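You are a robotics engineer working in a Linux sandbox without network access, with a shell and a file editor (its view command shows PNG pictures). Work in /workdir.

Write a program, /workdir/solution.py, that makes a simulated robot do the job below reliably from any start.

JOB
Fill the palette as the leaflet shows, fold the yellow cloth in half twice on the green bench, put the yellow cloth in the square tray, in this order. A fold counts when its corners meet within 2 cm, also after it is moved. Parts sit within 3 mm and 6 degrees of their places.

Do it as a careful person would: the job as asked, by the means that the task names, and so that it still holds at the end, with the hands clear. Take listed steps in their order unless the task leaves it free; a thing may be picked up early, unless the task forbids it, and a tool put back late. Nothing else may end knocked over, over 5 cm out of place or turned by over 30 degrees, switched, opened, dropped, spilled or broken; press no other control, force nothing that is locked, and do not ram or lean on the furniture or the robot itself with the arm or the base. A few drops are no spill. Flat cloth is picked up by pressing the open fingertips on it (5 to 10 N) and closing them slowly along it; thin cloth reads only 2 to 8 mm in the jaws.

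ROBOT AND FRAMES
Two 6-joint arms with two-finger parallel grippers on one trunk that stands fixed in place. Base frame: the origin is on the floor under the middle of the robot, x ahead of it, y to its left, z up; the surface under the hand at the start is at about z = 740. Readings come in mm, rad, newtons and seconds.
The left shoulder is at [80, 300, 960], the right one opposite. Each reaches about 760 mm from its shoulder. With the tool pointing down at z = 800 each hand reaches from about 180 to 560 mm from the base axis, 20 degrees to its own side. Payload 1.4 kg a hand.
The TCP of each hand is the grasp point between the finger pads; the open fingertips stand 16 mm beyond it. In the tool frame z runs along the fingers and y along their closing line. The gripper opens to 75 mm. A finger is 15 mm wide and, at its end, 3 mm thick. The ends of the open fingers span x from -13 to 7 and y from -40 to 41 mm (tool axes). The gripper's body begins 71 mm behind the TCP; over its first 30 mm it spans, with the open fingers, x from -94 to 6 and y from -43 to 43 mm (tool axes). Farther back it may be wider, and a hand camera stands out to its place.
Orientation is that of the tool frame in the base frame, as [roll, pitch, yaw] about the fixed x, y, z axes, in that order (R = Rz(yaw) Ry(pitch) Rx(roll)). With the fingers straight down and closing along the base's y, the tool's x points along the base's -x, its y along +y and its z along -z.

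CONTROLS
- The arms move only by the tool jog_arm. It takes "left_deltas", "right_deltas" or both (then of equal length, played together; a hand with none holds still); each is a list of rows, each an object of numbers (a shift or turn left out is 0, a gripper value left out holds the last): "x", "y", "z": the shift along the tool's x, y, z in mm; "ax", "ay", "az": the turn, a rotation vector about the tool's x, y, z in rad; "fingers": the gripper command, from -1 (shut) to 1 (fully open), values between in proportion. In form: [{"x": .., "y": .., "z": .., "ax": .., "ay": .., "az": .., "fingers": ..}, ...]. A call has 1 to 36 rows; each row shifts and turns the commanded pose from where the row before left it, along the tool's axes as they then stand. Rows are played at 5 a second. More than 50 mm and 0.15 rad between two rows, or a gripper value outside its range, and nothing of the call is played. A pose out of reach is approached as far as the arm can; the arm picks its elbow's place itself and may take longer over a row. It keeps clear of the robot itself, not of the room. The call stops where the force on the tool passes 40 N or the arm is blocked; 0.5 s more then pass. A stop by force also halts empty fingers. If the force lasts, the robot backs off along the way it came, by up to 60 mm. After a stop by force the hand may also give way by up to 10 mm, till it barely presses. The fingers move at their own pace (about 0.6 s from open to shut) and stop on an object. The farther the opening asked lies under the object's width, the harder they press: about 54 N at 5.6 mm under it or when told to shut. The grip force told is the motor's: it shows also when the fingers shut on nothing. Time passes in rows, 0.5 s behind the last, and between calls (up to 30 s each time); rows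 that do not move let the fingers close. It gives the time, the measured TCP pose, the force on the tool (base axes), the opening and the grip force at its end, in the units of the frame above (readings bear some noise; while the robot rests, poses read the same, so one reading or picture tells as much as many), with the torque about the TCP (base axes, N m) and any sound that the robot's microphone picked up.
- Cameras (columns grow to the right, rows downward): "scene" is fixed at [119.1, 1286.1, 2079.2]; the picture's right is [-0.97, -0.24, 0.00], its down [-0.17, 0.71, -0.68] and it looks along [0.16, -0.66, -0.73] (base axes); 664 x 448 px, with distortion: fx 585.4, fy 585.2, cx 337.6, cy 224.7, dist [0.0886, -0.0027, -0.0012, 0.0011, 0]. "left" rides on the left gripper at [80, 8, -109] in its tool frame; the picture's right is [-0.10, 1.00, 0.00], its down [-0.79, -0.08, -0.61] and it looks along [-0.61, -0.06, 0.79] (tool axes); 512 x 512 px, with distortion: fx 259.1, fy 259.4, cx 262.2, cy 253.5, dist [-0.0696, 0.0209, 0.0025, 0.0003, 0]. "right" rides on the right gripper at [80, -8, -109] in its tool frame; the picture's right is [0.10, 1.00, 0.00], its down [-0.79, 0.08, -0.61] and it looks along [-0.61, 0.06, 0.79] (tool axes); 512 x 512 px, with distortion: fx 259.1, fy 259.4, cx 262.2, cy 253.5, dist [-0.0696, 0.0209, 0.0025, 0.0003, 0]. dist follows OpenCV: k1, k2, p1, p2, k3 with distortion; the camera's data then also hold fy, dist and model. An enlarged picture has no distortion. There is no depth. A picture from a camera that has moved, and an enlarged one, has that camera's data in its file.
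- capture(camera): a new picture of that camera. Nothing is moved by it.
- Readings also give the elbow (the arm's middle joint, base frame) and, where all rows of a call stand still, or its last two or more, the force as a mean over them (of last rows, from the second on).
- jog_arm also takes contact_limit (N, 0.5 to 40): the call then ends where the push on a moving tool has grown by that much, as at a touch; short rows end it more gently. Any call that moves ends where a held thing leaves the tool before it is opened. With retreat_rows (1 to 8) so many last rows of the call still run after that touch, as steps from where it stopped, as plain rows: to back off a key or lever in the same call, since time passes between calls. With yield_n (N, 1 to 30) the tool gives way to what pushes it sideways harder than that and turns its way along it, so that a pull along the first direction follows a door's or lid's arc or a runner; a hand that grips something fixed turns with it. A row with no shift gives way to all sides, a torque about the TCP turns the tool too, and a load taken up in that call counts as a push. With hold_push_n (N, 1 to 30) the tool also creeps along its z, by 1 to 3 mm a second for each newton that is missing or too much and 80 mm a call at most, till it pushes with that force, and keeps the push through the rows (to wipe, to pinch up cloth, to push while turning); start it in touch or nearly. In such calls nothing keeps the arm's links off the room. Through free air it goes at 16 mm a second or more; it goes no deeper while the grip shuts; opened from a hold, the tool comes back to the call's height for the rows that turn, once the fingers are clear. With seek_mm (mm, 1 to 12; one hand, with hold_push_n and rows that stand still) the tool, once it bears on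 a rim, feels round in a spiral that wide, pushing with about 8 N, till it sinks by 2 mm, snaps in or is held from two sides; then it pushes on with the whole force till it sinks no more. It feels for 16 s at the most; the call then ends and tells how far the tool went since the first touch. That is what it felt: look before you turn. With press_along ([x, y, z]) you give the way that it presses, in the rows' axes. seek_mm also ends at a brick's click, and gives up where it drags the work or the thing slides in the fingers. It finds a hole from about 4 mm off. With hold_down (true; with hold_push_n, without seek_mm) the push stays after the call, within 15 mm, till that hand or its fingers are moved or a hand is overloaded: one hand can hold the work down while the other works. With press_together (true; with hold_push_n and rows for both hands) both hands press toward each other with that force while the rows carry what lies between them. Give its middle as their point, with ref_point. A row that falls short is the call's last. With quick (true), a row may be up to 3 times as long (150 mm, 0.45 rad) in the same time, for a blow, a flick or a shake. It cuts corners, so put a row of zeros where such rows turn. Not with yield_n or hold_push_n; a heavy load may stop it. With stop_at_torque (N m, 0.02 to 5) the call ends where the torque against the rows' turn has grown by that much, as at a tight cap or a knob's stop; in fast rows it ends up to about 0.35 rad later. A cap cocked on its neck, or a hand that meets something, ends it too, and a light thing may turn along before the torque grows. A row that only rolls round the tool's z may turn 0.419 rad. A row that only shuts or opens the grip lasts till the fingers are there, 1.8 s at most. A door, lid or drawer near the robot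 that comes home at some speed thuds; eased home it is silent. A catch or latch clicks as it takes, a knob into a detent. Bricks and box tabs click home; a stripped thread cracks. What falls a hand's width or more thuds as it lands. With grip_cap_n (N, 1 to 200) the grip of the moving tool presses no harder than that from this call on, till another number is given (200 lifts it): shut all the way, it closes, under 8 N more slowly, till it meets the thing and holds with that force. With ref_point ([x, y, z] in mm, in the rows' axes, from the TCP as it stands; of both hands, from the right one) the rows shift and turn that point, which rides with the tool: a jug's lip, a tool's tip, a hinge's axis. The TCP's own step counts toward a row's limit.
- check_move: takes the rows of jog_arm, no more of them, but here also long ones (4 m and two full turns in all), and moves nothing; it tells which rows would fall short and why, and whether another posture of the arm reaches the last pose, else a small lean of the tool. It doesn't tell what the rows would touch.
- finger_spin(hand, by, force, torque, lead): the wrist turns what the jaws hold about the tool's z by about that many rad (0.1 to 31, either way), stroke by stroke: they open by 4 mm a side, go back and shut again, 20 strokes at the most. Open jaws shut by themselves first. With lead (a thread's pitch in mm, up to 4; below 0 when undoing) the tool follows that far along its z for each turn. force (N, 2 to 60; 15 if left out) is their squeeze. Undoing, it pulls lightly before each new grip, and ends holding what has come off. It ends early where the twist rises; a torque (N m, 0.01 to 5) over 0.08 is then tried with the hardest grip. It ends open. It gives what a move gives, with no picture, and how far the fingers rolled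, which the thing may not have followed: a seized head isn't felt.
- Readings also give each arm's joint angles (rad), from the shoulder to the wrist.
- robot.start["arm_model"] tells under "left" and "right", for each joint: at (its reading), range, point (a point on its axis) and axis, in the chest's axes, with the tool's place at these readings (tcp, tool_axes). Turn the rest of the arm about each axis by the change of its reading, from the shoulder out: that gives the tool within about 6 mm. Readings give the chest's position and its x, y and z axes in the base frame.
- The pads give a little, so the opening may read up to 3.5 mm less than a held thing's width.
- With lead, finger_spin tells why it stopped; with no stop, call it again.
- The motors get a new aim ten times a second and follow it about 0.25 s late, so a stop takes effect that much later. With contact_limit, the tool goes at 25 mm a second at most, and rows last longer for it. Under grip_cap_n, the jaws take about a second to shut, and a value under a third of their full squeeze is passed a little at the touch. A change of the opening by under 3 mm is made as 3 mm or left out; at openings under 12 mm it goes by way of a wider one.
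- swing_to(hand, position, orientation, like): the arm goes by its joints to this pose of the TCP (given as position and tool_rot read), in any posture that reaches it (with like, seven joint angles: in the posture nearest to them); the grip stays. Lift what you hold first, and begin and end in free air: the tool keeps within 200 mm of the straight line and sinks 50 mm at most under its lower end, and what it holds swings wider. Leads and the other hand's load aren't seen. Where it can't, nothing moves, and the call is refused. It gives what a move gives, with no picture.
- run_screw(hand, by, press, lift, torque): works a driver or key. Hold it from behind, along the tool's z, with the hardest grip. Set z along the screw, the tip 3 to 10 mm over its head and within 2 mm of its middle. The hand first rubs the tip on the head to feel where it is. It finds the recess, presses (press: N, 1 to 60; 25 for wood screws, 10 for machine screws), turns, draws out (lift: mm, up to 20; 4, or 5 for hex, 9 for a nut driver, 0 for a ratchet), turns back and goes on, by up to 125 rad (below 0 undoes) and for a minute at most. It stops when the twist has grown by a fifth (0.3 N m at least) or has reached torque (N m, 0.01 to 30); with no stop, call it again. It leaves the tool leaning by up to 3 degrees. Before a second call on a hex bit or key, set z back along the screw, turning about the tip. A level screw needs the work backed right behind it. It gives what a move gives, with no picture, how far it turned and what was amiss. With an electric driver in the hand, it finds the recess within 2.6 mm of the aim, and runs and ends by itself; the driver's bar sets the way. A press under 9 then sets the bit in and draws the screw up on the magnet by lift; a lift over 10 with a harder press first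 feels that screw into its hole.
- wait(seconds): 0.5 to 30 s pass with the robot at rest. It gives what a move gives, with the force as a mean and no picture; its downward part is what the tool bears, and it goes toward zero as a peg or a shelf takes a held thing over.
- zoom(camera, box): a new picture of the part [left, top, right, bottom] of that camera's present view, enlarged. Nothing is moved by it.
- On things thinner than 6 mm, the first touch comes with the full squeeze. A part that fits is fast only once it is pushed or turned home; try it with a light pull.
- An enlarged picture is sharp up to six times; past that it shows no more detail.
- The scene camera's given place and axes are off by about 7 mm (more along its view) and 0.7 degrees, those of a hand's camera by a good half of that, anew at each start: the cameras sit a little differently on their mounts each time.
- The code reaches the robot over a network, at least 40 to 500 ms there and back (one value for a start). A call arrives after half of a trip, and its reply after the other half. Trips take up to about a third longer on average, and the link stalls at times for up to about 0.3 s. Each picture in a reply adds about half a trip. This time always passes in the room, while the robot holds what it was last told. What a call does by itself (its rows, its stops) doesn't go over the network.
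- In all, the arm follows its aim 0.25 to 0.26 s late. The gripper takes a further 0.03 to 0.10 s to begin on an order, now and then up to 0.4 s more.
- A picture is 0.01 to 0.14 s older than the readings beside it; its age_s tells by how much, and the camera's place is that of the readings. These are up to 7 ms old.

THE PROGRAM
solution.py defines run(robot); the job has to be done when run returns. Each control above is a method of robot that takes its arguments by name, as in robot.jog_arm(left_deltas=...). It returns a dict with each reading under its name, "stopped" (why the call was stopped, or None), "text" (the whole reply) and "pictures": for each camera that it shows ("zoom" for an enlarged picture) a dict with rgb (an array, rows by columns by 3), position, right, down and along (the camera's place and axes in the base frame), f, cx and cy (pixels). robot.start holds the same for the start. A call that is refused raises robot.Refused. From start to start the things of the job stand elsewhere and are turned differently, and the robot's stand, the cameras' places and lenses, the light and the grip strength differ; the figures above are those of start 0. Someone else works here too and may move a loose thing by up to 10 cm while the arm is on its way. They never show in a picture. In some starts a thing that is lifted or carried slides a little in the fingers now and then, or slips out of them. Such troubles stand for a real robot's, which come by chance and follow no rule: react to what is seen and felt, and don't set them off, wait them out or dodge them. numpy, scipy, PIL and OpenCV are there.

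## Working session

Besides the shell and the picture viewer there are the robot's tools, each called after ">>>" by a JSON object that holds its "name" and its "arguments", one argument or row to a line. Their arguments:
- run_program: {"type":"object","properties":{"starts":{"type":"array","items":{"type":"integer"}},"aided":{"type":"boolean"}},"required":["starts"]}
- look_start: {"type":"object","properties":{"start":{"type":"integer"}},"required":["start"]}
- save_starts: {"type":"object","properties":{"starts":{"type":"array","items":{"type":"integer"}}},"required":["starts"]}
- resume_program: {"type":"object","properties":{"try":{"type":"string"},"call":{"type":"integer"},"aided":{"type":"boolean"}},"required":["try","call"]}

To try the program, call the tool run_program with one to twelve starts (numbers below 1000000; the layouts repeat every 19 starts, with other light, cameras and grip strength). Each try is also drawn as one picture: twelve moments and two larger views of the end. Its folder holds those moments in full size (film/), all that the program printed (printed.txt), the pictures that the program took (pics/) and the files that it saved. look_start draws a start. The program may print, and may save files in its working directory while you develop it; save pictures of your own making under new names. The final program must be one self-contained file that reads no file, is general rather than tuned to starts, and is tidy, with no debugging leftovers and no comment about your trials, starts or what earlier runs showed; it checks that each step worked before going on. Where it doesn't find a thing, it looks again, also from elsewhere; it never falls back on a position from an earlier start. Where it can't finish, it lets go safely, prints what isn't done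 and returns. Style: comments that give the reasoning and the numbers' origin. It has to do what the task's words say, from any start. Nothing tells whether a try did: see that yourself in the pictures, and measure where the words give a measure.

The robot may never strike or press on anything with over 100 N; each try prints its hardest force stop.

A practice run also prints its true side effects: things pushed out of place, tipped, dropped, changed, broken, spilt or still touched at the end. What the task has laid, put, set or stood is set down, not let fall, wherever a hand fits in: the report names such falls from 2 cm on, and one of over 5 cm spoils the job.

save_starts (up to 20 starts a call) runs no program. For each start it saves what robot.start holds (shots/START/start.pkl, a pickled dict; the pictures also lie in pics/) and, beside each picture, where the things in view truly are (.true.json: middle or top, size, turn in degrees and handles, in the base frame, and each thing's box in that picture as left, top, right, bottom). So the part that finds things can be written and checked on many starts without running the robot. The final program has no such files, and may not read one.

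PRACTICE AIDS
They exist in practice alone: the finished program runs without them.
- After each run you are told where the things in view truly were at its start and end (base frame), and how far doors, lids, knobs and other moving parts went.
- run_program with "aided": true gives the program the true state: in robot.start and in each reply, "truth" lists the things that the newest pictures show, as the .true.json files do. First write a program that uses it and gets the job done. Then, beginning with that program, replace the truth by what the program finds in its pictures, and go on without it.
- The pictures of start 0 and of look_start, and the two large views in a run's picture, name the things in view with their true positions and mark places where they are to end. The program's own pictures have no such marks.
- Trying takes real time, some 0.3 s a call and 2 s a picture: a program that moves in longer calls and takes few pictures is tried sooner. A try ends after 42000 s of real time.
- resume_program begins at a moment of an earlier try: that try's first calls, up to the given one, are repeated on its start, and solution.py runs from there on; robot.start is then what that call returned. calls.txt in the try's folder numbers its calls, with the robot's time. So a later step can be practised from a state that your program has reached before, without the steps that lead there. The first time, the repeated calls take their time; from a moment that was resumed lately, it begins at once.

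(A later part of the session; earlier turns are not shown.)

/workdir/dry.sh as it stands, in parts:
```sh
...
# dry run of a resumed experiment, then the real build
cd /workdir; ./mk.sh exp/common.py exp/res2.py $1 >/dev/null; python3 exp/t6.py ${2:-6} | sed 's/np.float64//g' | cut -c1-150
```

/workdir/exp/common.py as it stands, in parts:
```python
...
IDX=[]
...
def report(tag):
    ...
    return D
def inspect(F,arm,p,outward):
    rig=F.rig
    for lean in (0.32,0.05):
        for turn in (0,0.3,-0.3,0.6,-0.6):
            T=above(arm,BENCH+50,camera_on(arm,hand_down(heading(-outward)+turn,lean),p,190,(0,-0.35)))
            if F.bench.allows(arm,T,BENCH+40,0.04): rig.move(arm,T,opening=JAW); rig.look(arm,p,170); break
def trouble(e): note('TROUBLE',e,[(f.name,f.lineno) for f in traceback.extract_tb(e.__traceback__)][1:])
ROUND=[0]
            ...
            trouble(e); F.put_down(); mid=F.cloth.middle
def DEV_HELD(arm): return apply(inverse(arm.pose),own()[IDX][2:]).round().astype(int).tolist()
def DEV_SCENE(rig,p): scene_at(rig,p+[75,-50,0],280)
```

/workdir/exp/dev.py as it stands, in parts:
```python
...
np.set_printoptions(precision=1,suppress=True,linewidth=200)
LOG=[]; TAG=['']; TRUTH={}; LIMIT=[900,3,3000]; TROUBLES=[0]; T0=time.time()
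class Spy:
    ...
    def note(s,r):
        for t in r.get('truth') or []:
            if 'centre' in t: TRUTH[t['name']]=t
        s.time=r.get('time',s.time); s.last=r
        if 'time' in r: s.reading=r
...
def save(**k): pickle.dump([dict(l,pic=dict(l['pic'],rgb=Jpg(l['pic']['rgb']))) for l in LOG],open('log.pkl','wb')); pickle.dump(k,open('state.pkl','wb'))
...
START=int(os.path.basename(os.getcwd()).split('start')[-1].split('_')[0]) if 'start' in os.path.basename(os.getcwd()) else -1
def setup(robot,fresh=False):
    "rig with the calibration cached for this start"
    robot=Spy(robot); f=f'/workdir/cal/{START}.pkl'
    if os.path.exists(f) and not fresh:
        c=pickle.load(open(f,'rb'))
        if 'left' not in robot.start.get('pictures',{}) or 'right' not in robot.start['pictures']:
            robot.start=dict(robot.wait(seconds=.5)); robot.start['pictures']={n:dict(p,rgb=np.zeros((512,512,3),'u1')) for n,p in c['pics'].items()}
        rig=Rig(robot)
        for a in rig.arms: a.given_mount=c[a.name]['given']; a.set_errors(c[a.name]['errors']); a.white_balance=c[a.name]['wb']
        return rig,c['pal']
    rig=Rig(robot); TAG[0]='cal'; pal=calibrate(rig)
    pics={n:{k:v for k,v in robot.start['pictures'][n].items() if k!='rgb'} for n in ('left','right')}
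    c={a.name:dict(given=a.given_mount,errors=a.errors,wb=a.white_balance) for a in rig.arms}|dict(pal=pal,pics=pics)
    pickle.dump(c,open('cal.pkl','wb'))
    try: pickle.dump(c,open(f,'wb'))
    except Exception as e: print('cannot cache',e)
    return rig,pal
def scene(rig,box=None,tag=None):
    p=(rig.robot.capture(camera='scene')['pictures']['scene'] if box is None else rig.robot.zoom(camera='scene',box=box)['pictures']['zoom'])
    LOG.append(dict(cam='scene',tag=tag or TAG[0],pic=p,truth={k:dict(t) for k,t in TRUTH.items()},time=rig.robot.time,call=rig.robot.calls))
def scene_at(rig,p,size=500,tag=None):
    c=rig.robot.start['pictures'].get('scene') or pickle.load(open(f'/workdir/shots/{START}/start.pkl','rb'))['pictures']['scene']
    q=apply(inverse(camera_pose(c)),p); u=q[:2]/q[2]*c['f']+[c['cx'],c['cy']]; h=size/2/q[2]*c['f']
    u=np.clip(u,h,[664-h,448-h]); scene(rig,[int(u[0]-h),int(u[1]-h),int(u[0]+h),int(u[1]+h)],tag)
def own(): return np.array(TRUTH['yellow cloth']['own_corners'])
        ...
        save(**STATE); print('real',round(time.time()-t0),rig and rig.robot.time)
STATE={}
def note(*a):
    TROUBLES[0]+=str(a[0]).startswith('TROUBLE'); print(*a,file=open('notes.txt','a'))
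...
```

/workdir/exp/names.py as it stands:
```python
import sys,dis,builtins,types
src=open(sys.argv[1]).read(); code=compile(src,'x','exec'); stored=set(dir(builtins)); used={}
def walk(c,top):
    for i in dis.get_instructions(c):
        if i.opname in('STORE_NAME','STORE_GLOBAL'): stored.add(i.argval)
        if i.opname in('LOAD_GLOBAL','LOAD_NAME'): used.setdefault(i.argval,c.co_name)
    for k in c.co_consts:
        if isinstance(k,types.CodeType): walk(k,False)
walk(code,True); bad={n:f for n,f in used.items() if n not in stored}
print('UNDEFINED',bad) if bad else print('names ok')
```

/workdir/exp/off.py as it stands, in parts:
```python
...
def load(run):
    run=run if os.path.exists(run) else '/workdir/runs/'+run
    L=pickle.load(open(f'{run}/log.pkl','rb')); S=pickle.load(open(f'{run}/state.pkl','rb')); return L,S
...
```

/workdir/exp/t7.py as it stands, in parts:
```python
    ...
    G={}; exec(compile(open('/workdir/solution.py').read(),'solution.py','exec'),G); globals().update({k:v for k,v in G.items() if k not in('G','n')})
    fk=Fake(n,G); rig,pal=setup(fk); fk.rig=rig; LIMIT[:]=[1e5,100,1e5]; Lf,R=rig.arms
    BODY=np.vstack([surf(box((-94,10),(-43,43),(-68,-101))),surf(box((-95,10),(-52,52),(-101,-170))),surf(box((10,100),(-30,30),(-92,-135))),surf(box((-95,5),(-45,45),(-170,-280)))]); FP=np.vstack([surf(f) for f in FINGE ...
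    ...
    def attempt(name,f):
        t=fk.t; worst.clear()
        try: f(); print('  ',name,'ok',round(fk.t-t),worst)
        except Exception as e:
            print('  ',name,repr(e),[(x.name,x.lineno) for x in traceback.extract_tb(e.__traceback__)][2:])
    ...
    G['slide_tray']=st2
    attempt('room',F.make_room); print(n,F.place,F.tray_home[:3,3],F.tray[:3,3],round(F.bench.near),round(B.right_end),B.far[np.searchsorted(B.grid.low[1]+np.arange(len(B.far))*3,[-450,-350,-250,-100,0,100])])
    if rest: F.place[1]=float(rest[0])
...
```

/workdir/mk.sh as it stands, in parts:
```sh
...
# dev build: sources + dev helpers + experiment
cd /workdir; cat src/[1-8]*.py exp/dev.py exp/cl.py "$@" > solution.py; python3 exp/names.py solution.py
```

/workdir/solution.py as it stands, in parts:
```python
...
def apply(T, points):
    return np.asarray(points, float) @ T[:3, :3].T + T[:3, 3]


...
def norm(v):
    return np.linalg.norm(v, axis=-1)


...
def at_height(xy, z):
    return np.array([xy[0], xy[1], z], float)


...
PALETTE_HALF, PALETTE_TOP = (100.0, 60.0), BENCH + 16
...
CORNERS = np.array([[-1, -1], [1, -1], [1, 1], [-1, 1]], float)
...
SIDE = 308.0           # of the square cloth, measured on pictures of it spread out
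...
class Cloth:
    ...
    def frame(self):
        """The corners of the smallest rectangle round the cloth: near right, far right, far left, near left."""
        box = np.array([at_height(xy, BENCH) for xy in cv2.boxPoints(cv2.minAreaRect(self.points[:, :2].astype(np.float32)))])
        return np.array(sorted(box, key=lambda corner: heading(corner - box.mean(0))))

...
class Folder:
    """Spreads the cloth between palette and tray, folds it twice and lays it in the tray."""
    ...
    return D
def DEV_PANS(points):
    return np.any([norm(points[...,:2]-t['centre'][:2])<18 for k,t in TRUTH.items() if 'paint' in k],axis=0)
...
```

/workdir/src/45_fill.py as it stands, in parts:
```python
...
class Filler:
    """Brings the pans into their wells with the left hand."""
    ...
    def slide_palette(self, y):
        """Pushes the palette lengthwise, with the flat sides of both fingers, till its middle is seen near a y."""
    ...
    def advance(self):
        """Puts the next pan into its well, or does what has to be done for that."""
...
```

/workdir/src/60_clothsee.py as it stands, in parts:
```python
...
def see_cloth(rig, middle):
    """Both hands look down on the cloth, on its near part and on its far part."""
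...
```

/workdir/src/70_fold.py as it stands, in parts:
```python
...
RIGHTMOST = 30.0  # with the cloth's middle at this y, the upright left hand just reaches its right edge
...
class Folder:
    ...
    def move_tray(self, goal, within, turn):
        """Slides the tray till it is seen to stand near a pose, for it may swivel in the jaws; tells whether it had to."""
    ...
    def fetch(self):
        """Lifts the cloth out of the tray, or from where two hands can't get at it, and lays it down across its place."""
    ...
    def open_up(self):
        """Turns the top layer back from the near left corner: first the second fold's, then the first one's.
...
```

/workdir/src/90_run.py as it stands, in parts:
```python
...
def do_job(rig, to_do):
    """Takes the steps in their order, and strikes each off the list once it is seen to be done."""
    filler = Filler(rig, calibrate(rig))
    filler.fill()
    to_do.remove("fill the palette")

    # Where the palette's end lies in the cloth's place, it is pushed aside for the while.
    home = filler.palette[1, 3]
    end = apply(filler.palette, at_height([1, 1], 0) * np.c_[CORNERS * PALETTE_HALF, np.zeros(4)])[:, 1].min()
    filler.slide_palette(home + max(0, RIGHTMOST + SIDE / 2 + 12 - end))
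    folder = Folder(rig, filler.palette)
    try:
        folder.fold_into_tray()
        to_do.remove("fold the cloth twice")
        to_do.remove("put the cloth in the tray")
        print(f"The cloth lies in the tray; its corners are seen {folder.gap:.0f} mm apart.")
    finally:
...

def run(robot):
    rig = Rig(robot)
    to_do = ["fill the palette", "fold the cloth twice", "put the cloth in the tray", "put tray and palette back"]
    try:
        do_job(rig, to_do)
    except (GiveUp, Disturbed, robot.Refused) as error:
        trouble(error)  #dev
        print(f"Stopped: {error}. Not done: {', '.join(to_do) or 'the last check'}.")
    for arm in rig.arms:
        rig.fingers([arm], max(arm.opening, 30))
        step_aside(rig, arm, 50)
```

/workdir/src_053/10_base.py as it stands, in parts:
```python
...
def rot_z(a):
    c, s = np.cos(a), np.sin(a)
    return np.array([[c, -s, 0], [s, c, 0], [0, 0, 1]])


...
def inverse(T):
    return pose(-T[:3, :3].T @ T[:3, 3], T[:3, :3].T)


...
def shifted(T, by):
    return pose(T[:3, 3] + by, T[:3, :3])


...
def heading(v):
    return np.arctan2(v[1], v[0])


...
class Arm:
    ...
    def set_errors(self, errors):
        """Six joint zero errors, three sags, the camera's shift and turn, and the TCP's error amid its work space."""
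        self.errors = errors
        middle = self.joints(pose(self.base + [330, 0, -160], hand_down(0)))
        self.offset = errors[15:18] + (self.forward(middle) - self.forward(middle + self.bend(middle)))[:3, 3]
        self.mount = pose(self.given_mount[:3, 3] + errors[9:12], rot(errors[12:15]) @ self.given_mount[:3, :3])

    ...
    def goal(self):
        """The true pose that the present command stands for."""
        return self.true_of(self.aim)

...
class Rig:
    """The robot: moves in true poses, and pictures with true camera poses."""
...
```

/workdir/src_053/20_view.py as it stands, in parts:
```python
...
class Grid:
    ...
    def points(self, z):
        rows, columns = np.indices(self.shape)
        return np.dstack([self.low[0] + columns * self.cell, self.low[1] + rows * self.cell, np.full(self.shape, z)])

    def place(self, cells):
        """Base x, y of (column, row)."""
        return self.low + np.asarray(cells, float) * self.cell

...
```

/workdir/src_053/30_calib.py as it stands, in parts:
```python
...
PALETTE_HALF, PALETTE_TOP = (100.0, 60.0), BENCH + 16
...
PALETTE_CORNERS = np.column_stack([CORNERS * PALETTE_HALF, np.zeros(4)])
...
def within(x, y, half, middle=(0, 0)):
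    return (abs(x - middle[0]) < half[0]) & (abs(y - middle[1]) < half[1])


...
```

```bash
cd /workdir; cat src/35_bench.py; grep -n "DEV_\|#dev" src/[1-6]*.py | cut -c1-140
```

```text
# ------------------------------------------------------------------ the bench

# Under white light the bench has a hue of 85 to 110 degrees and a saturation near 0.18; board
# and tray have 30 to 35 and 0.4 to 0.55, the cloth 37 to 50 (60 in a glare) and 0.6 or more.
TIPS = np.array([1.0, 0.0, 16.0])  # the middle of the fingertips' ends, in tool axes


def hue_and_saturation(colour):
    hsv = cv2.cvtColor(np.asarray(colour, np.float32).reshape(-1, 1, 3), cv2.COLOR_RGB2HSV).reshape(np.shape(colour))
    return hsv[..., 0], hsv[..., 1]


def materials(view):
    """Masks of the bench's green, of wood and of the cloth's yellow."""
    hue, saturation = hue_and_saturation(blur(view.colour, 0.7))
    clear = view.clear_of_hand()
    green = (hue > 62) & (hue < 135) & (saturation > 0.085) & (saturation < 0.32)
    yellow = (hue < 64) & (saturation > np.interp(hue, [33, 38, 50], [1.0, 0.55, 0.38]))
    wood = (hue > 27) & (hue < 42) & (saturation > 0.25) & (saturation < 0.66) & ~yellow
    return green & clear, wood & clear, yellow & clear


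def depth_inside(mask, cell):
    """How far (mm) each cell of a mask lies from its edge."""
    return cv2.distanceTransform(mask.astype(np.uint8), cv2.DIST_L2, cv2.DIST_MASK_PRECISE) * cell


def largest_part(mask):
    labels, count = ndimage.label(mask)
    return labels == np.bincount(labels.ravel(), minlength=2)[1:].argmax() + 1


def on_tips(point, R):
    """The TCP pose that puts the fingertips at a point."""
    return pose(point - R @ TIPS, R)


def tips_of(T):
    return apply(T, TIPS)


class Bench:
    """Maps of the bench, from pictures that both hands take from high above it."""

    grid = Grid((100, -600), (860, 760), 3.0)

    def __init__(self, views, palette):
        self.views, grid = views, self.grid
        votes = np.zeros((5,) + grid.shape)
        for view in views:
            green, wood, yellow = materials(view)
            # At half a pan's height, a cell is free air if bench or board shows behind it.
            for index, (mask, height) in enumerate([(green, 0), (wood, 9), (yellow, 5), (green | wood, 14), (view.clear_of_hand(), 14)]):
                votes[index] += view.from_above(mask, grid, BENCH + height)
        green, self.wood, yellow, free = votes[:4] > 0.5 * np.maximum(votes[4], 1)
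        self.bare = ndimage.binary_opening(votes[0] > 0.5, iterations=2)
        self.cloth = largest_part(ndimage.binary_opening(yellow, iterations=2))
        self.to_cloth = depth_inside(~self.cloth, grid.cell)
        points = grid.points(PALETTE_TOP)
        local = apply(inverse(palette), points)
        self.palette = within(local[..., 0], local[..., 1], np.add(PALETTE_HALF, 4))
        x, y = points[..., 0], points[..., 1]
        self.near = np.percentile(np.where(green, x, np.inf).min(1)[green.any(1)], 30)
        self.right_end = np.percentile(np.where(green, y, np.inf).min(0)[green.any(0)], 30)
        # All else that stands there is either large, as the leaflet and the shelves are, or may be a pan.
        standing = ~free & ~self.palette & (self.to_cloth > 6)
        solid = depth_inside(depth_inside(~standing, grid.cell) < 7, grid.cell) > 40
        self.large = depth_inside(~solid, grid.cell) < 36
        self.small = standing & ~self.large & (x > self.near)
        self.far = ndimage.minimum_filter1d(np.where(self.large & (x > 450), x, x.max()).min(1), 11)

    def has_room(self, points):
        """Whether points are clear of what stands at the back; the leaflet leans back by 0.73 mm a mm."""
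        far = np.interp(points[:, 1], self.grid.low[1] + np.arange(len(self.far)) * self.grid.cell, self.far)
        return np.all(points[:, 0] < far + 0.6 * (points[:, 2] - BENCH))

    def allows(self, arm, T, floor=BENCH + 30, margin=0.05, opening=JAW):
        """Whether the arm reaches T, with the hand's body above `floor` and all of the hand in free room."""
        body = apply(T, hand_points(opening)[4:])
        return body[:, 2].min() > floor and hand_is_clear(arm, T, BENCH - 25, margin, opening) and self.has_room(body)


def survey(rig, palette):
    """Looks over the whole bench with both hands, near to far, and parks them."""
    views = []
    rig.move_both({arm: [above(arm)] for arm in rig.arms}, opening=JAW)
    for x, z, lean in ((250, 1020, 0.0), (380, 1000, 0.15), (460, 1020, 0.42)):
        rig.move_both({arm: [pose([x, y, z], hand_down(0, lean))] for arm, y in zip(rig.arms, (330, -180))})
        views += [rig.look(arm) for arm in rig.arms]
    rig.move(rig.right, parked(rig.right))
    return Bench(views, palette)


def above(arm, height=BENCH + 130, T=None):
    """A pose, or the present one, raised till the fingertips are at a height; far out it also draws back."""
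    low = arm.goal if T is None else T
    T = shifted(low, UP * max(0, height - tips_of(low)[2]))
    while arm.slack(T) < 0.02 and norm(T[:2, 3] - arm.base[:2]) > 300:
        T = shifted(T, -5 * level(heading(T[:3, 3] - arm.base)))
    return T if arm.slack(T) >= 0 else arm.within_reach(low)


def draw_back(rig):
    """Raises both hands, and takes those that are near the middle out toward their own sides."""
    rig.move_both({arm: [above(arm, BENCH + 100)] for arm in rig.arms})
    rig.move_both({arm: [above(arm, BENCH + 130, shifted(arm.goal, [0, arm.side * max(0, 200 - arm.side * arm.goal[1, 3]), 0]))] for arm in rig.arms})


def step_aside(rig, arm, by):
    """After a mishap: lifts a hand off what it is at and takes it toward its own side, as far as it gets."""
    arm.aim = arm.read
    for shift in ([0, arm.side * 8, 45], [0, arm.side * by, 30]):
        rig.play({arm: [arm.within_reach(shifted(arm.pose, shift))]}, step=25)


def hover(rig, bench, arm, point, distance, turn=0.0):
    """Brings a hand's camera to look at a point from as steeply above as it gets; tells whether it could."""
    outward = heading(point - arm.base)
    for lean in np.arange(0, 0.9, 0.08):
        for yaw in (turn, turn + 0.9, turn - 0.9, 1.7, -1.7):
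            T = camera_on(arm, hand_down(outward + yaw, lean, outward), point, distance, (0, -0.55))
            if tips_of(T)[2] > BENCH + 70 and bench.allows(arm, T, BENCH + 90, 0.08):
                rig.move(arm, above(arm, min(tips_of(T)[2], BENCH + 100)), T)
                return True
    return False


def leaning(arm, tips, yaw, margin=0.08):
    """The fingertips at a point, the hand turned to `yaw` and leant outward no more than the reach needs."""
    for lean in np.arange(0, 1.5, 0.05):
        T = on_tips(tips, hand_down(yaw, lean, heading(tips - arm.base)))
        if arm.slack(T) > margin:
            return T
    raise Disturbed("a point is out of reach")


def yaw_of(T):
    return heading(np.cross(T[:3, 1], UP))


def stances(bench, arm, tips, across):
    """The poses with the fingertips on a point and the jaws closing along a heading, each with its cost."""
    for yaw in (across - np.pi / 2, across + np.pi / 2):
        for lean in np.arange(-0.49, 0.71, 0.07):
            T = on_tips(tips, hand_down(yaw, lean))
            if bench.allows(arm, T, BENCH + 25, 0.07) and arm.slack(shifted(T, UP * 35)) > 0.02:
                yield abs(lean) + 0.2 * abs(arm.joints(T)[5]), T


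def stance(bench, arm, tips, across):
    return min(stances(bench, arm, tips, across), key=lambda each: each[0], default=(0, None))[1]


def eased(arm, T):
    """A stance, leant about its closing line till the arm has room to press and to lift there."""
    for lean in sorted(np.arange(-6, 7) * 0.05, key=abs):
        leant = on_tips(tips_of(T), T[:3, :3] @ rot_y(lean))
        if min(arm.slack(shifted(leant, UP * up)) for up in (-5, 25)) > 0.04:
            return leant
    raise Disturbed("a point is out of reach")


def pitched(T, way, angle):
    """A pose turned about its fingertips, so that the hand leans toward a level direction."""
    return on_tips(tips_of(T), rot(np.cross(UP, way) * angle) @ T[:3, :3])


def tilt_for(step, opening):
    """The tilt at which one fingertip stands `step` mm lower than the other; by 0.17 rad the cloth is caught."""
    return min(np.arctan2(step, opening + 3), 0.17)


def bearing(arm, T, force):
    """The pose to command, so that the soft joints hold the hand at T while its fingertips bear on something with a force."""
    q = arm.motors_for(T)
    levers = np.array([tips_of(arm.forward(q + turn)) - tips_of(arm.forward(q)) for turn in np.eye(6) * 1e-4]) / 1e-4
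    return arm.true_of(arm.forward(q + levers @ force / 1000 / STIFFNESS))


def pinch(rig, arm, T, opening, force, way=None, step=0.0, lead=None):
    """Presses the open fingertips on cloth from close above, and shuts them slowly along it.

    A level hand takes only the top layer. To take all layers at a rim that is `step` mm thick, the
    outer finger is kept that much lower, on the bench, and ploughs `way` toward the inner one.
    """
    way = level(heading(T[:3, 1])) if way is None else way
    T = pitched(T, -way, tilt_for(step, opening))
    rig.move(arm, shifted(T, UP * 10), step=20, opening=opening)
    rig.settle({arm: shifted(T, UP * 10)}, 1.5, 3)
    rig.play({arm: [shifted(T, -UP * 2)]}, step=6)
    # A command that only goes down would also push the hand some 20 mm away from its shoulder.
    push = 0 * UP if lead is None else way * lead - UP * force * 0.85
    if lead is not None:
        rig.play({arm: [bearing(arm, T, push)]}, step=6, loaded=True)
    down, forward, axis = np.array([-UP, way * (step > 0), np.cross(way, UP)]) @ T[:3, :3]

    def press(widths, turns):
        rows = [row(forward * go / 2, axis * turn, width) for width, turn, go in zip(widths, turns, -np.diff(widths, prepend=widths[0]))]
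        return rig.send({arm: rows}, hold_push_n=force, press_along=down.tolist(), ref_point=TIPS.tolist())

    press([opening] * (7 if lead is None else 4), [0] * 7)  # the soft joints take two seconds to build up the push, and tilt the hand as they do
    down_at = arm.pose
    for _ in range(3):
        widths = [opening, *np.linspace(opening, 0, int(opening / 4) + 1), 0]  # the jaws mangle steps under 3 mm
        tilt = np.arcsin(arm.pose[2, 1] * np.sign(arm.pose[:3, 1] @ way))
        stopped = press(widths, np.diff([tilt] + [tilt_for(step, width) for width in widths]))
        # The robot takes a ridge that shifts in the jaws for a thing that it has lost, and stops.
        if "left the tool" not in (stopped or ""):
            break
        opening = arm.width
    arm.opening, arm.aim = 0, arm.read_of(bearing(arm, arm.pose, push))
    return down_at


def draw_cloth_aside(rig, bench, height):
    """Takes the cloth where it is widest, and draws it to a bare place away from the pans."""
    grid, points = bench.grid, bench.grid.points(BENCH)
    middle = points[np.unravel_index(depth_inside(bench.cloth, grid.cell).argmax(), grid.shape)]
    taken = depth_inside(bench.bare | (bench.to_cloth < 12), grid.cell) < 12
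    # A hidden pan most likely lies under the cloth's side that is toward the palette.
    cost = 2.0 * taken + (bench.to_cloth < 35) * np.clip(0.3 + (points[..., 1] - middle[1]) / 100, 0, 1.5)
    moves = []
    for by in (length * level(angle) for length in (70, 100, 130) for angle in np.arange(0, 2 * np.pi, 0.25)):
        for arm in rig.arms:
            if norm((middle + by - arm.base)[:2]) < 540 and 270 < (middle + by)[0] < 510:
                moves.append((grid.sample(cost, points[bench.cloth] + by).mean() + norm(middle - arm.base) / 5000, arm, by))
    _, arm, by = min(moves, key=lambda move: move[0], default=(0, None, None))
    T = arm and stance(bench, arm, middle, heading(cv2.PCACompute(points[bench.cloth], None)[1][0]) + np.pi / 2)
    if T is None:
        raise Disturbed("the hand can't get at the cloth")
    note('aside', arm.name, middle, by)  #dev
    rig.move(rig.other(arm), above(rig.other(arm)), parked(rig.other(arm)))
    rig.move(arm, above(arm), above(arm, BENCH + 90, T), opening=55)
    pinch(rig, arm, T, 55, 5.0)
    rig.play({arm: [leaning(arm, middle + share * by + UP * z, yaw_of(T)) for share, z in ((0, height), (1, height), (1, 12))]}, step=25)
    rig.fingers([arm], 55)
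    rig.move(arm, above(arm), parked(arm))
src/35_bench.py:233:    note('aside', arm.name, middle, by)  #dev
src/45_fill.py:163:            note('stock', len(self.loose), self.rig.robot.time, self.rig.robot.calls, *['\n   ' + s for s in pan_errs(sel
src/45_fill.py:241:            note('  down', corner, 'held', self.held[:3, 3], apply(inverse(goal), (arm.pose @ self.held)[:3, 3]), round(t
src/45_fill.py:275:            note('palette', round(y), self.palette[:3, 3], 'true', TRUTH['china palette']['centre'], TRUTH['china palette
src/45_fill.py:290:        note('shift', pan.hue, pan.middle, 'to', spot, 'axis', axis, 'up', round(pan.pose[2, 2], 2), round(goal[2, 2], 2)
src/45_fill.py:312:        TAG[0] = colour; note('place', colour, pan.middle, 'axis', axis, 'lean', round(np.arccos(-grip[2, 2] * .99999) / 
src/45_fill.py:322:                TAG[0] = 'stock'  #dev
src/45_fill.py:327:                TAG[0] = 'check'  #dev
src/45_fill.py:331:                note('TROUBLE check', self.seated)  #dev
src/45_fill.py:334:                note('TROUBLE', error, self.rig.robot.calls, len(LOG))  #dev
```

```bash
cd /workdir; python3 - <<'E'
import re
s=open('src/90_run.py').read()
s=s.replace("apply(filler.palette, at_height([1, 1], 0) * np.c_[CORNERS * PALETTE_HALF, np.zeros(4)])[:, 1].min()","min(apply(filler.palette, at_height(corner * PALETTE_HALF, 0))[1] for corner in CORNERS)")
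open('src/90_run.py','w').write(s)
d=open('exp/dev.py').read()
head=d[:d.index('def setup(')]
head=head.replace("LIMIT=[900,3,3000]","LIMIT=[6000,60,9000]")
head=head.replace("LOG=[]; TAG=['']; TRUTH={};","LOG=[]; TAG=['']; _D=dict(centre=[0,0,0],yaw=0,tilt=0,own_corners=[[0,0,0]]*4,lies_open=0,top_z=0); TRUTH={k:dict(_D) for k in ('yellow cloth','square tray','china palette','no paint')};")
rest=d[d.index('def scene(rig'):d.index('def run(robot)')]+d[d.index('STATE={}'):d.index('def DEV_PANS')]
rest=rest.replace("c=rig.robot.start['pictures'].get('scene') or pickle.load(open(f'/workdir/shots/{START}/start.pkl','rb'))['pictures']['scene']","c=rig.robot.start['pictures']['scene']")
c=open('exp/common.py').read()
rep=c[c.index('IDX=[]'):c.index('def inspect')].replace('IDX=[]','IDX=[0,1,2,3]')+c[c.index('def trouble'):c.index('ROUND=')]+c[c.index('def DEV_HELD'):c.index('def DEV_SCENE')]
tail='''
STORY=[]
def gaps_true():
    C=own(); return sorted(norm(C[i]-C[j]) for i in range(4) for j in range(i))
def DEV_GAP(gaps):
    D=gaps_true(); report('   true'); STORY.append('%s[%s|%d]'%(TAG[0][:2],'/'.join('%.0f'%g for g in gaps),D[-1] if D[-1]<150 else D[1]))
def DEV_SEEN(F):
    c=F.cloth; f=c.frame(); TAG[0]='round' if not F.folded else 'look'; report('SEEN'); TAG[0]='look'
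    note('  area %.2f'%(c.area/SIDE**2),c.whole,norm(f-np.roll(f,1,0)),'call',F.rig.robot.calls,'log',len(LOG),'t',F.rig.robot.time,'real',round(time.time()-T0))
    for k in c.corners: note('    ',k.point[:2],'h %.0f doubt %.1f true %.0f'%(k.height,k.doubt,norm(own()[:,:2]-k.point[:2]).min()))
def _mark(cls,name,letter):
    f=getattr(cls,name)
    def g(*a,**k):
        STORY.append(letter)
        try: return f(*a,**k)
        except Disturbed: STORY.append('!'); raise
    setattr(cls,name,g)
for _n,_l in (('spread','s'),('fetch','fetch'),('open_up','open'),('fold_once','F1'),('fold_again','F2'),('put_in_tray','T')): _mark(Folder,_n,_l)
_plan=Folder.plan_room
def _plan_room(F): STORY.append('pans(t%d,r%d,tr%d)'%(F.rig.robot.time,time.time()-T0,TROUBLES[0])); _plan(F)
Folder.plan_room=_plan_room
_run=run
def run(robot):
    robot=Spy(robot)
    try: _run(robot)
    except (Exception,KeyboardInterrupt) as e:
        tb=traceback.extract_tb(e.__traceback__); print('EXC',repr(e)[:150],[(f.name,f.lineno) for f in tb][1:])
    finally:
        print(' '.join(STORY),'| end gap %.0f'%gaps_true()[-1],'real',round(time.time()-T0),'t',robot.time); save()
'''
open('exp/dev2.py','w').write(head+rest+rep+tail)
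E
cat > mk2.sh <<'E'
#!/bin/sh
# dev build of the whole job
cd /workdir; cat src/*.py exp/dev2.py "$@" > solution.py; python3 exp/names.py solution.py
E
chmod +x mk2.sh; ./mk2.sh; cat exp/dev2.py | sed -n 1,80p; ls -la runs/053_start6/; ls shots | tr '\n' ' '
```

```text
UNDEFINED {'note': 'draw_cloth_aside', 'pan_errs': 'take_stock', 'TRUTH': 'slide_palette', 'TAG': 'advance', 'LOG': 'fill', 'traceback': 'move_tray', 'own': 'catch', 'report': 'stretch', 'scene_at': 'peel', 'DEV_GAP': 'gap_at', 'IDX': 'plough', 'DEV_HELD': 'plough', 'DEV_SEEN': 'advance', 'trouble': 'fold_into_tray'}
total 11476
drwxr-xr-x   4 agent agent     4096 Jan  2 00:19 .
drwxr-xr-x 300 agent agent    12288 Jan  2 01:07 ..
-rw-r--r--   1 agent agent    11246 Jan  1  1970 calls.txt
drwxr-xr-x   2 agent agent     4096 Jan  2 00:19 film
-rw-r--r--   1 agent agent  1388006 Jan  1  1970 film.png
-rw-r--r--   1 agent agent 10054519 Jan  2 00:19 log.pkl
-rw-r--r--   1 agent agent    14128 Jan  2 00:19 notes.txt
drwxr-xr-x   2 agent agent    12288 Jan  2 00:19 pics
-rw-r--r--   1 agent agent      537 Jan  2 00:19 printed.txt
-rw-r--r--   1 agent agent   148670 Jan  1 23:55 solution.py
-rw-r--r--   1 agent agent        5 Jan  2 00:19 state.pkl
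-rw-r--r--   1 agent agent    79075 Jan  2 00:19 trace.txt
0 1 10 11 12 13 14 15 16 17 18 19 2 20 21 22 23 24 25 26 27 28 29 3 30 31 32 33 34 35 36 37 38 39 4 40 41 42 43 44 45 46 47 48 49 5 50 51 52 53 54 55 56 57 58 6 7 8 9 Traceback (most recent call last):
  File "<stdin>", line 9, in <module>
ValueError: substring not found
cat: exp/dev2.py: No such file or directory
cat: exp/dev2.py: No such file or directory
```

```bash
cd /workdir; grep -n "^def \|^STATE\|^class" exp/dev.py exp/common.py exp/cl.py | cut -c1-100; grep -n "end = " src/90_run.py
```

```text
exp/dev.py:7:class Spy:
exp/dev.py:27:def look(self,arm,*a):
exp/dev.py:34:class Jpg:
exp/dev.py:37:def save(**k): pickle.dump([dict(l,pic=dict(l['pic'],rgb=Jpg(l['pic']['rgb']))) for l 
exp/dev.py:38:def true_pose(name):
exp/dev.py:41:def setup(robot,fresh=False):
exp/dev.py:58:def scene(rig,box=None,tag=None):
exp/dev.py:61:def scene_at(rig,p,size=500,tag=None):
exp/dev.py:65:def own(): return np.array(TRUTH['yellow cloth']['own_corners'])
exp/dev.py:66:def run(robot):
exp/dev.py:74:STATE={}
exp/dev.py:75:def note(*a):
exp/dev.py:77:def pan_errs(pans):
exp/common.py:1:def dev_clear(F):
exp/common.py:11:def stack(): 
exp/common.py:13:def views(F,arm,p):
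exp/common.py:20:def report(tag):
exp/common.py:29:def inspect(F,arm,p,outward):
exp/common.py:35:def trouble(e): note('TROUBLE',e,[(f.name,f.lineno) for f in traceback.extract_tb(e
exp/common.py:37:def spread_and_fold(F,mid,rounds):
exp/common.py:45:def DEV_HELD(arm): return apply(inverse(arm.pose),own()[IDX][2:]).round().astype(in
exp/common.py:46:def DEV_SCENE(rig,p): scene_at(rig,p+[75,-50,0],280)
exp/cl.py:1:def report(tag):
exp/cl.py:5:def DEV_PANS(points):
exp/cl.py:7:def see(F,mid):
exp/cl.py:14:def DEV_PINCH(layers,corner):
exp/cl.py:17:def DEV_TRIAL(arm,corner,point,inward,**k):
exp/cl.py:22:class TrueCorner:
exp/cl.py:24:def true_flat():
13:    end = min(apply(filler.palette, at_height(corner * PALETTE_HALF, 0))[1] for corner in CORNERS)
```

```bash
cd /workdir; python3 - <<'E'
d=open('exp/dev.py').read()
head=d[:d.index('def setup(')]
head=head.replace("LIMIT=[900,3,3000]","LIMIT=[6000,60,9000]")
head=head.replace("LOG=[]; TAG=['']; TRUTH={};","LOG=[]; TAG=['']; _D=dict(centre=[0,0,0],yaw=0,tilt=0,own_corners=[[0,0,0]]*4,lies_open=0,top_z=0); TRUTH={k:dict(_D) for k in ('yellow cloth','square tray','china palette','no paint')};")
cl=open('exp/cl.py').read()
rest=d[d.index('def scene(rig'):d.index('def run(robot)')]+d[d.index('STATE={}'):]+cl[:cl.index('def DEV_PANS')]
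rest=rest.replace("c=rig.robot.start['pictures'].get('scene') or pickle.load(open(f'/workdir/shots/{START}/start.pkl','rb'))['pictures']['scene']","c=rig.robot.start['pictures']['scene']")
c=open('exp/common.py').read()
rep=c[c.index('IDX=[]'):c.index('def inspect')].replace('IDX=[]','IDX=[0,1,2,3]')+c[c.index('def trouble'):c.index('ROUND=')]+c[c.index('def DEV_HELD'):c.index('def DEV_SCENE')]
tail='''
STORY=[]
def gaps_true():
    C=own(); return sorted(norm(C[i]-C[j]) for i in range(4) for j in range(i))
def DEV_GAP(gaps):
    D=gaps_true(); report('   true'); STORY.append('%s[%s|%d]'%(TAG[0][:2],'/'.join('%.0f'%g for g in gaps),D[-1] if D[-1]<150 else D[1]))
def DEV_SEEN(F):
    c=F.cloth; f=c.frame(); TAG[0]='round' if not F.folded else 'look'; report('SEEN'); TAG[0]='look'
    note('  area %.2f'%(c.area/SIDE**2),c.whole,norm(f-np.roll(f,1,0)),'call',F.rig.robot.calls,'log',len(LOG),'t',F.rig.robot.time,'real',round(time.time()-T0))
    for k in c.corners: note('    ',k.point[:2],'h %.0f doubt %.1f true %.0f'%(k.height,k.doubt,norm(own()[:,:2]-k.point[:2]).min()))
def _mark(cls,name,letter):
    f=getattr(cls,name)
    def g(*a,**k):
        STORY.append(letter)
        try: return f(*a,**k)
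        except Disturbed: STORY.append('!'); raise
    setattr(cls,name,g)
for _n,_l in (('spread','s'),('fetch','fetch'),('open_up','open'),('fold_once','F1'),('fold_again','F2'),('put_in_tray','T')): _mark(Folder,_n,_l)
_plan=Folder.plan_room
def _plan_room(F): STORY.append('pans(t%d,r%d,tr%d)'%(F.rig.robot.time,time.time()-T0,TROUBLES[0])); _plan(F)
Folder.plan_room=_plan_room
_run=run
def run(robot):
    robot=Spy(robot)
    try: _run(robot)
    except (Exception,KeyboardInterrupt) as e:
        tb=traceback.extract_tb(e.__traceback__); print('EXC',repr(e)[:150],[(f.name,f.lineno) for f in tb][1:])
    finally:
        print(' '.join(STORY),'| end gap %.0f'%gaps_true()[-1],'real',round(time.time()-T0),'t',robot.time); save()
'''
open('exp/dev2.py','w').write(head+rest+rep+tail)
E
./mk2.sh; grep -n "robot.start\[" src/*.py | head; sed -n 1,60p src/30_calib.py | head -80
```

```text
names ok
src/10_base.py:98:# Link lengths of robot.start["arm_model"], brought to zero angles. Joints: base yaw, three


# ------------------------------------------------------------------ the palette, and the calibration on it

# The palette's frame lies in the middle of its top, with x toward the mixing dishes. Its
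# measures were taken from enlarged pictures; a well has 0.8 mm of play on each side of a pan.
PALETTE_HALF, PALETTE_TOP = (100.0, 60.0), BENCH + 16
WELL_HALF, WELL_DEPTH = (13.8, 19.8), 8.0
WELLS = np.array([[x, y, 0.0] for y in (32, -32) for x in (-77, -43, -9, 25)])
PAN = np.array([26.0, 38.0, 18.0])
CORNERS = np.array([[-1, -1], [1, -1], [1, 1], [-1, 1]], float)
PALETTE_CORNERS = np.column_stack([CORNERS * PALETTE_HALF, np.zeros(4)])


def box_points(size):
    """Corners of a box whose frame lies in the middle of its top."""
    return np.array([[*(corner * size[:2] / 2), z] for corner in CORNERS for z in (0, -size[2])])


def match_shape(image, grid, shape, reach, yaws):
    """Where a turned template fits a map best: its score and pose. shape(x, y) gives its weights."""
    span = np.arange(-np.ceil(reach / grid.cell), np.ceil(reach / grid.cell) + 1) * grid.cell
    X, Y = np.meshgrid(span, span)
    best = (-np.inf, None)
    for yaw in yaws:
        weights = shape(X * np.cos(yaw) + Y * np.sin(yaw), Y * np.cos(yaw) - X * np.sin(yaw)).astype(np.float32)
        score = cv2.filter2D(image.astype(np.float32), -1, weights, borderType=cv2.BORDER_CONSTANT)
        row, column = np.unravel_index(score.argmax(), score.shape)
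        if score[row, column] > best[0]:
            best = (score[row, column], pose(at_height(grid.place([column, row]), 0), rot_z(yaw)))
    return best


def within(x, y, half, middle=(0, 0)):
    return (abs(x - middle[0]) < half[0]) & (abs(y - middle[1]) < half[1])


def fit_palette(view, guess, filled=(), hidden=None, rough=False):
    """The palette's pose in the camera's frame from its edges, or None; `filled` wells hold a pan.

    A `rough` fit also finds the camera's tilt and height; otherwise these are trusted.
    """
    T = inverse(view.pose) @ guess
    scale = view.focal[0] / norm(T[:3, 3])  # pixels a mm
    # Blue tells the china best from both the green bench and the dark wells.
    image, usable = blur(view.colour[..., 2], 0.7), view.clear_of_hand()
    if hidden is not None:
        usable &= ~hidden
    for index in filled:
        usable &= ~view.silhouette(apply(T, box_points(PAN * [1, 1, 0.55]) + WELLS[index] + UP * 10), 2 * scale)
    outline, outward = rectangle_edges((0, 0), PALETTE_HALF, 0, 5)
    parts = [(outline, -outward)] + [rectangle_edges(well, WELL_HALF, 0, 3) for i, well in enumerate(WELLS) if i not in filled]
    points, normals = (np.vstack(part) for part in zip(*parts))
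    last = max(2.5, 1.2 * scale)
    prior = [8, 8, 8, 3 * DEG, 3 * DEG, 8 * DEG] if rough else [4, 4, 1.5, 0.2 * DEG, 0.2 * DEG, 3 * DEG]
    T, found = fit_edges(view, image, T, points, normals, np.geomspace((10 if rough else 5) * scale + 1, last, 5), 12, usable, prior)
    pixels = view.pixels(apply(T, points))
    open_points = view.inside(pixels) & (sample(usable, pixels) > 0.99)
    return T if found.sum() >= max(25, 0.75 * open_points.sum()) else None
```

```bash
cd /workdir; sed -i 's/    end = min(apply(filler.palette, at_height(corner \* PALETTE_HALF, 0))\[1\] for corner in CORNERS)/    end = apply(filler.palette, PALETTE_CORNERS)[:, 1].min()/' src/90_run.py; ls -d runs/053* runs/052* | tr '\n' ' '
python3 - <<'E'
s=open('exp/t7.py').read()
i=s.index("    attempt('room',F.make_room); print")
s=s[:i].replace("rig,pal=setup(fk); fk.rig=rig;","""c=pickle.load(open(f'/workdir/cal/{n}.pkl','rb')); rig=Rig(Spy(fk)); pal=c['pal']
    for a in rig.arms: a.given_mount=c[a.name]['given']; a.set_errors(c[a.name]['errors']); a.white_balance=c[a.name]['wb']
    fk.rig=rig;""")
s+='''    fl=Filler(rig,pal); fl.bench=B; home=pal[1,3]; end=apply(pal,PALETTE_CORNERS)[:,1].min(); want=home+max(0,RIGHTMOST+SIDE/2+12-end); goal=[want]
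    def chk(): fl.palette=shifted(fl.palette,[0,goal[0]-fl.palette[1,3],0])
    fl.check_palette=chk; print(n,'palette',pal[:3,3],round(heading(pal[:3,0]),2),'by',round(want-home))
    if want-home>12:
        attempt('slide',lambda:fl.slide_palette(want)); F.palette=fl.palette; B.palette=within(*np.moveaxis(apply(inverse(F.palette),B.grid.points(PALETTE_TOP)),-1,0)[:2],np.add(PALETTE_HALF,4))
    attempt('room',F.plan_room); attempt('aside',lambda:F.move_tray(F.tray_aside,22,.14)); print(n,F.place,F.tray_home[:3,3],F.tray[:3,3],round(F.bench.near),round(B.right_end))
    if rest: F.place[1]=float(rest[0])
    turn=float(rest[1]) if len(rest)>1 else 0
    def true(C): TRUTH['yellow cloth']=dict(TRUTH['yellow cloth'],own_corners=np.array(C).tolist())
    sq=lambda m,hx,hy,a=0:np.array([m+rot_z(a)@[x*hx,y*hy,0] for x,y in ((-1,-1),(1,-1),(1,1),(-1,1))])
    G['outermost']=lambda v,p,*a:p
    G['stacked_corners']=lambda v,c,o:np.array([c,c])
    def see(F,mid): F.cloth=see_cloth(rig,mid)
    fk.poly=sq(F.place,154,154,turn); true(fk.poly); fk.shut=2.2
    attempt('spread',lambda:F.advance(False)); print('     folded',F.folded,STORY)
    fk.poly=sq(at_height([F.hem+77+float(os.environ.get('DX',-10)),F.place[1]-11],740),78,154,turn); true(fk.poly[[3,0,0,3]]); fk.shut=4; IDX[:]=[0,1,2,3]
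    mid=F.place-[70,0,0]; os.system('rm -f notes.txt'); F.folded=True; F.spot=mid
    attempt('fold2',lambda:F.advance(False)); fk.shut=2.5
    attempt('open1',lambda:(see(F,mid),F.open_up()))
    fk.poly=sq(at_height([F.hem+67,F.place[1]+61],740),78,82,turn); fk.shut=4.5; true(fk.poly[[3,3,3,3]]); mid=fk.poly.mean(0)
    attempt('open2',lambda:(see(F,mid),F.open_up()))
    attempt('fetch',lambda:(see(F,mid),F.fetch())); F.folded=True; F.spot=mid
    attempt('tray',lambda:F.advance(False))
    sys.stdout.flush(); os.system(r"grep -h PLOUGH notes.txt | sed 's/.*PLOUGH \\(.\\).*lean \\([^[]*\\).*/\\1 \\2/' | tr '\\n' ' '; grep -h TROUB notes.txt; echo")
    fk.poly=sq(F.tray[:3,3],78,82,turn); mid=fk.poly.mean(0)
    attempt('intray',lambda:print('     done',F.advance(False)))
    attempt('stalled',lambda:F.advance(True)); fk.poly=sq(F.tray[:3,3],78,82,turn)
    attempt('out',lambda:F.advance(False))
    attempt('home',lambda:F.move_tray(F.tray_home,20,0.2)); goal[0]=home
    attempt('back',lambda:fl.slide_palette(home)); print(STORY)
'''
open('exp/t8.py','w').write(s)
E
./mk2.sh; time python3 exp/t8.py 053:4 053:9 2>&1 | sed 's/np.float64//g' | cut -c1-220
```

```text
runs/052_start10 runs/052_start14 runs/052_start19 runs/052_start2 runs/052_start21 runs/052_start25 runs/052_start28 runs/052_start38 runs/052_start44 runs/052_start47 runs/052_start6 runs/052_start9 runs/053_start10 runs/053_start14 runs/053_start19 runs/053_start2 runs/053_start21 runs/053_start25 runs/053_start28 runs/053_start38 runs/053_start44 runs/053_start47 runs/053_start6 runs/053_start9 names ok
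Traceback (most recent call last):
  File "/workdir/exp/t8.py", line 31, in <module>
    L=pickle.load(open(f'/workdir/runs/{run_}_start{n}/log.pkl','rb'))
                  ~~~~^^^^^^^^^^^^^^^^^^^^^^^^^^^^^^^^^^^^^^^^^^^^^^^
FileNotFoundError: [Errno 2] No such file or directory: '/workdir/runs/053_start4/log.pkl'
real	0m1.776s
user	0m1.016s
sys	0m0.215s
```

```bash
cd /workdir; for n in 4 8 12 18; do ls -d runs/*_start$n | tail -3 | while read d; do [ -f $d/log.pkl ] && echo $d $(grep -c ' log [0-9]* t' $d/notes.txt); done; done; ls cal; (time python3 exp/t8.py 053:9 053:6) 2>&1 | sed 's/np.float64//g' | cut -c1-220
```

```text
runs/049_start4 6
runs/050_start4 4
runs/051_start4 5
runs/033_start12 5
0.pkl
1.pkl
10.pkl
12.pkl
13.pkl
14.pkl
15.pkl
16.pkl
17.pkl
19.pkl
2.pkl
21.pkl
22.pkl
25.pkl
26.pkl
28.pkl
3.pkl
38.pkl
4.pkl
40.pkl
44.pkl
47.pkl
5.pkl
6.pkl
7.pkl
8.pkl
9.pkl
open_states.pkl
res_034_9_0.pkl
res_036_25_158.pkl
9 palette [355.8 341.4 755.8] -1.58 by 0
   room ok 0 {}
   aside ok 13 {'wrist': (353, 1), 'x': (357, 2), 'gap': (99, 1)}
9 [439.  65. 740.] [ 394. -240.  745.] [ 371. -274.  745.] 241 -405
   spread ok 78 {'gap': (76, 22), 'wrist': (197, 30), 'x': (219, 59)}
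     folded True ['pans(t0,r0,tr0)', 's', 'F1']
   fold2 ok 82 {'gap': (22, 108), 'wrist': (221, 108), 'x': (187, 109)}
   open1 ok 33 {'gap': (99, 124), 'wrist': (316, 129), 'x': (258, 138)}
   open2 ok 34 {'gap': (99, 144), 'wrist': (322, 150), 'x': (207, 159)}
   fetch ok 38 {'gap': (99, 166), 'wrist': (322, 171), 'x': (207, 180)}
   tray ok 59 {'gap': (99, 188), 'wrist': (322, 192), 'x': (221, 200)}
l 0.0 0.0  r 0.2 0.0  l 0.0 0.0  
     done True
   intray ok 18 {'gap': (99, 224), 'wrist': (317, 229), 'x': (219, 237)}
   stalled ok 26 {'wrist': (319, 246), 'x': (243, 241), 'gap': (99, 241)}
   out ok 37 {'gap': (99, 259), 'wrist': (324, 263), 'x': (319, 274)}
   home ok 14 {'gap': (99, 278), 'wrist': (654, 279), 'x': (340, 282)}
   back ok 0 {}
['pans(t0,r0,tr0)', 's', 'F1', 'ch[0/0|0]', 'ch[0/0|0]', 'F2', 'open', 'open', 'fetch', 'st[0/0|0]', 'T', 'in[0/0|0]', 'fetch']
6 palette [310.3 322.7 756.1] -1.46 by 0
   room ok 0 {}
   aside ok 16 {'gap': (99, 1), 'wrist': (508, 2), 'x': (314, 2)}
6 [439.  49. 740.] [ 337. -138.  745.] [ 371. -290.  745.] 193 -399
   spread ok 80 {'gap': (77, 35), 'wrist': (195, 31), 'x': (219, 59)}
     folded True ['pans(t0,r0,tr0)', 's', 'F1']
   fold2 ok 83 {'gap': (24, 109), 'wrist': (217, 108), 'x': (186, 101)}
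   open1 ok 33 {'gap': (99, 124), 'wrist': (317, 129), 'x': (258, 138)}
   open2 ok 33 {'gap': (99, 144), 'wrist': (322, 150), 'x': (207, 157)}
   fetch ok 39 {'gap': (99, 166), 'wrist': (322, 171), 'x': (207, 178)}
   tray ok 60 {'gap': (99, 188), 'wrist': (322, 192), 'x': (229, 200)}
l 0.0 0.0  r 0.2 0.0  l 0.0 0.0  
     done True
   intray ok 17 {'gap': (99, 224), 'wrist': (325, 229), 'x': (227, 237)}
   stalled ok 27 {'wrist': (324, 246), 'x': (251, 241), 'gap': (99, 241)}
   out ok 37 {'gap': (99, 259), 'wrist': (325, 263), 'x': (319, 274)}
   home ok 15 {'gap': (99, 278), 'wrist': (668, 279), 'x': (322, 284)}
   back ok 0 {}
['pans(t0,r0,tr0)', 's', 'F1', 'ch[0/0|0]', 'ch[0/0|0]', 'F2', 'open', 'open', 'fetch', 'st[0/0|0]', 'T', 'in[0/0|0]', 'fetch']

real	0m16.634s
user	0m14.968s
sys	0m1.676sls: cannot access 'runs/*_start18': No such file or directory
```

```bash
cd /workdir; (time python3 exp/t8.py 051:4 033:12 053:10 053:14) 2>&1 | sed 's/np.float64//g' | cut -c1-220 | grep -v "^ *\(open\|fetch\|intray\|stalled\|out\|home\|room\|aside\).* ok"
```

```text
4 palette [258.3 244.  756. ] -1.7 by 59
   slide ok 11 {'wrist': (170, 1), 'x': (164, 2), 'gap': (0, 2)}
4 [439.  28. 740.] [ 307. -306.  745.] [ 371. -311.  745.] 163 -504
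   spread ok 79 {'gap': (84, 38), 'wrist': (194, 34), 'x': (219, 62)}
     folded True ['pans(t10,r1,tr0)', 's', 'F1']
   fold2 ok 84 {'gap': (23, 112), 'wrist': (204, 111), 'x': (183, 98)}
   tray ok 60 {'gap': (99, 190), 'wrist': (302, 195), 'x': (226, 203)}
l 0.1 0.0  r 0.2 0.0  l 0.0 0.0  
     done True
   back ok 10 {'gap': (99, 288), 'wrist': (817, 289), 'x': (195, 289)}
['pans(t10,r1,tr0)', 's', 'F1', 'ch[0/0|0]', 'ch[0/0|0]', 'F2', 'open', 'open', 'fetch', 'st[0/0|0]', 'T', 'in[0/0|0]', 'fetch']
12 palette [254.9 269.6 755.9] -1.56 by 27
   slide ok 9 {'gap': (74, 1), 'wrist': (264, 1), 'x': (186, 2)}
12 [439.  30. 740.] [ 298. -354.  745.] [ 371. -354.  745.] 160 -504
   spread ok 79 {'gap': (65, 39), 'wrist': (191, 37), 'x': (219, 58)}
     folded True ['pans(t9,r0,tr0)', 's', 'F1']
   fold2 ok 84 {'gap': (24, 112), 'wrist': (207, 111), 'x': (176, 98)}
   tray ok 61 {'gap': (99, 190), 'wrist': (323, 195), 'x': (223, 203)}
l 0.15 0.0  r 0.2 0.0  l 0.0 0.0  
     done True
   back ok 8 {'gap': (99, 288), 'wrist': (899, 289), 'x': (184, 289)}
['pans(t9,r0,tr0)', 's', 'F1', 'ch[0/0|0]', 'ch[0/0|0]', 'F2', 'open', 'open', 'fetch', 'st[0/0|0]', 'T', 'in[0/0|0]', 'fetch']
10 palette [362.9 318.8 756.1] -1.57 by 0
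10 [439.  49. 740.] [ 424. -273.  745.] [ 371. -290.  745.] 244 -447
   spread ok 78 {'gap': (64, 36), 'wrist': (189, 34), 'x': (219, 57)}
     folded True ['pans(t0,r0,tr0)', 's', 'F1']
   fold2 ok 82 {'gap': (21, 108), 'wrist': (211, 108), 'x': (185, 101)}
   tray ok 59 {'gap': (99, 188), 'wrist': (328, 192), 'x': (224, 200)}
l 0.0 0.0  r 0.2 0.0  l 0.0 0.0  
     done True
   back ok 0 {}
['pans(t0,r0,tr0)', 's', 'F1', 'ch[0/0|0]', 'ch[0/0|0]', 'F2', 'open', 'open', 'fetch', 'st[0/0|0]', 'T', 'in[0/0|0]', 'fetch']
14 palette [304.  359.5 756. ] -1.56 by 0
14 [439.  65. 740.] [ 352. -210.  745.] [ 371. -274.  745.] 193 -351
   spread ok 80 {'gap': (75, 36), 'wrist': (197, 34), 'x': (219, 55)}
     folded True ['pans(t0,r0,tr0)', 's', 'F1']
   fold2 ok 83 {'gap': (21, 108), 'wrist': (200, 108), 'x': (186, 101)}
   tray ok 60 {'gap': (99, 188), 'wrist': (313, 192), 'x': (226, 200)}
l 0.0 0.0  r 0.2 0.0  l 0.0 0.0  
     done True
   back ok 0 {}
['pans(t0,r0,tr0)', 's', 'F1', 'ch[0/0|0]', 'ch[0/0|0]', 'F2', 'open', 'open', 'fetch', 'st[0/0|0]', 'T', 'in[0/0|0]', 'fetch']

real	0m33.634s
user	0m30.543s
sys	0m3.008s
```

```bash
cd /workdir; df -h . | tail -1; du -sh runs; sed -i 's/LIMIT=\[6000,60,9000\]/LIMIT=[6000,60,6500]/' exp/dev2.py; ./mk2.sh; cp -r src src_056
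```

```text
/dev/vda        252G  8.3G   73G  11% /
6.2G	runs
names ok
```

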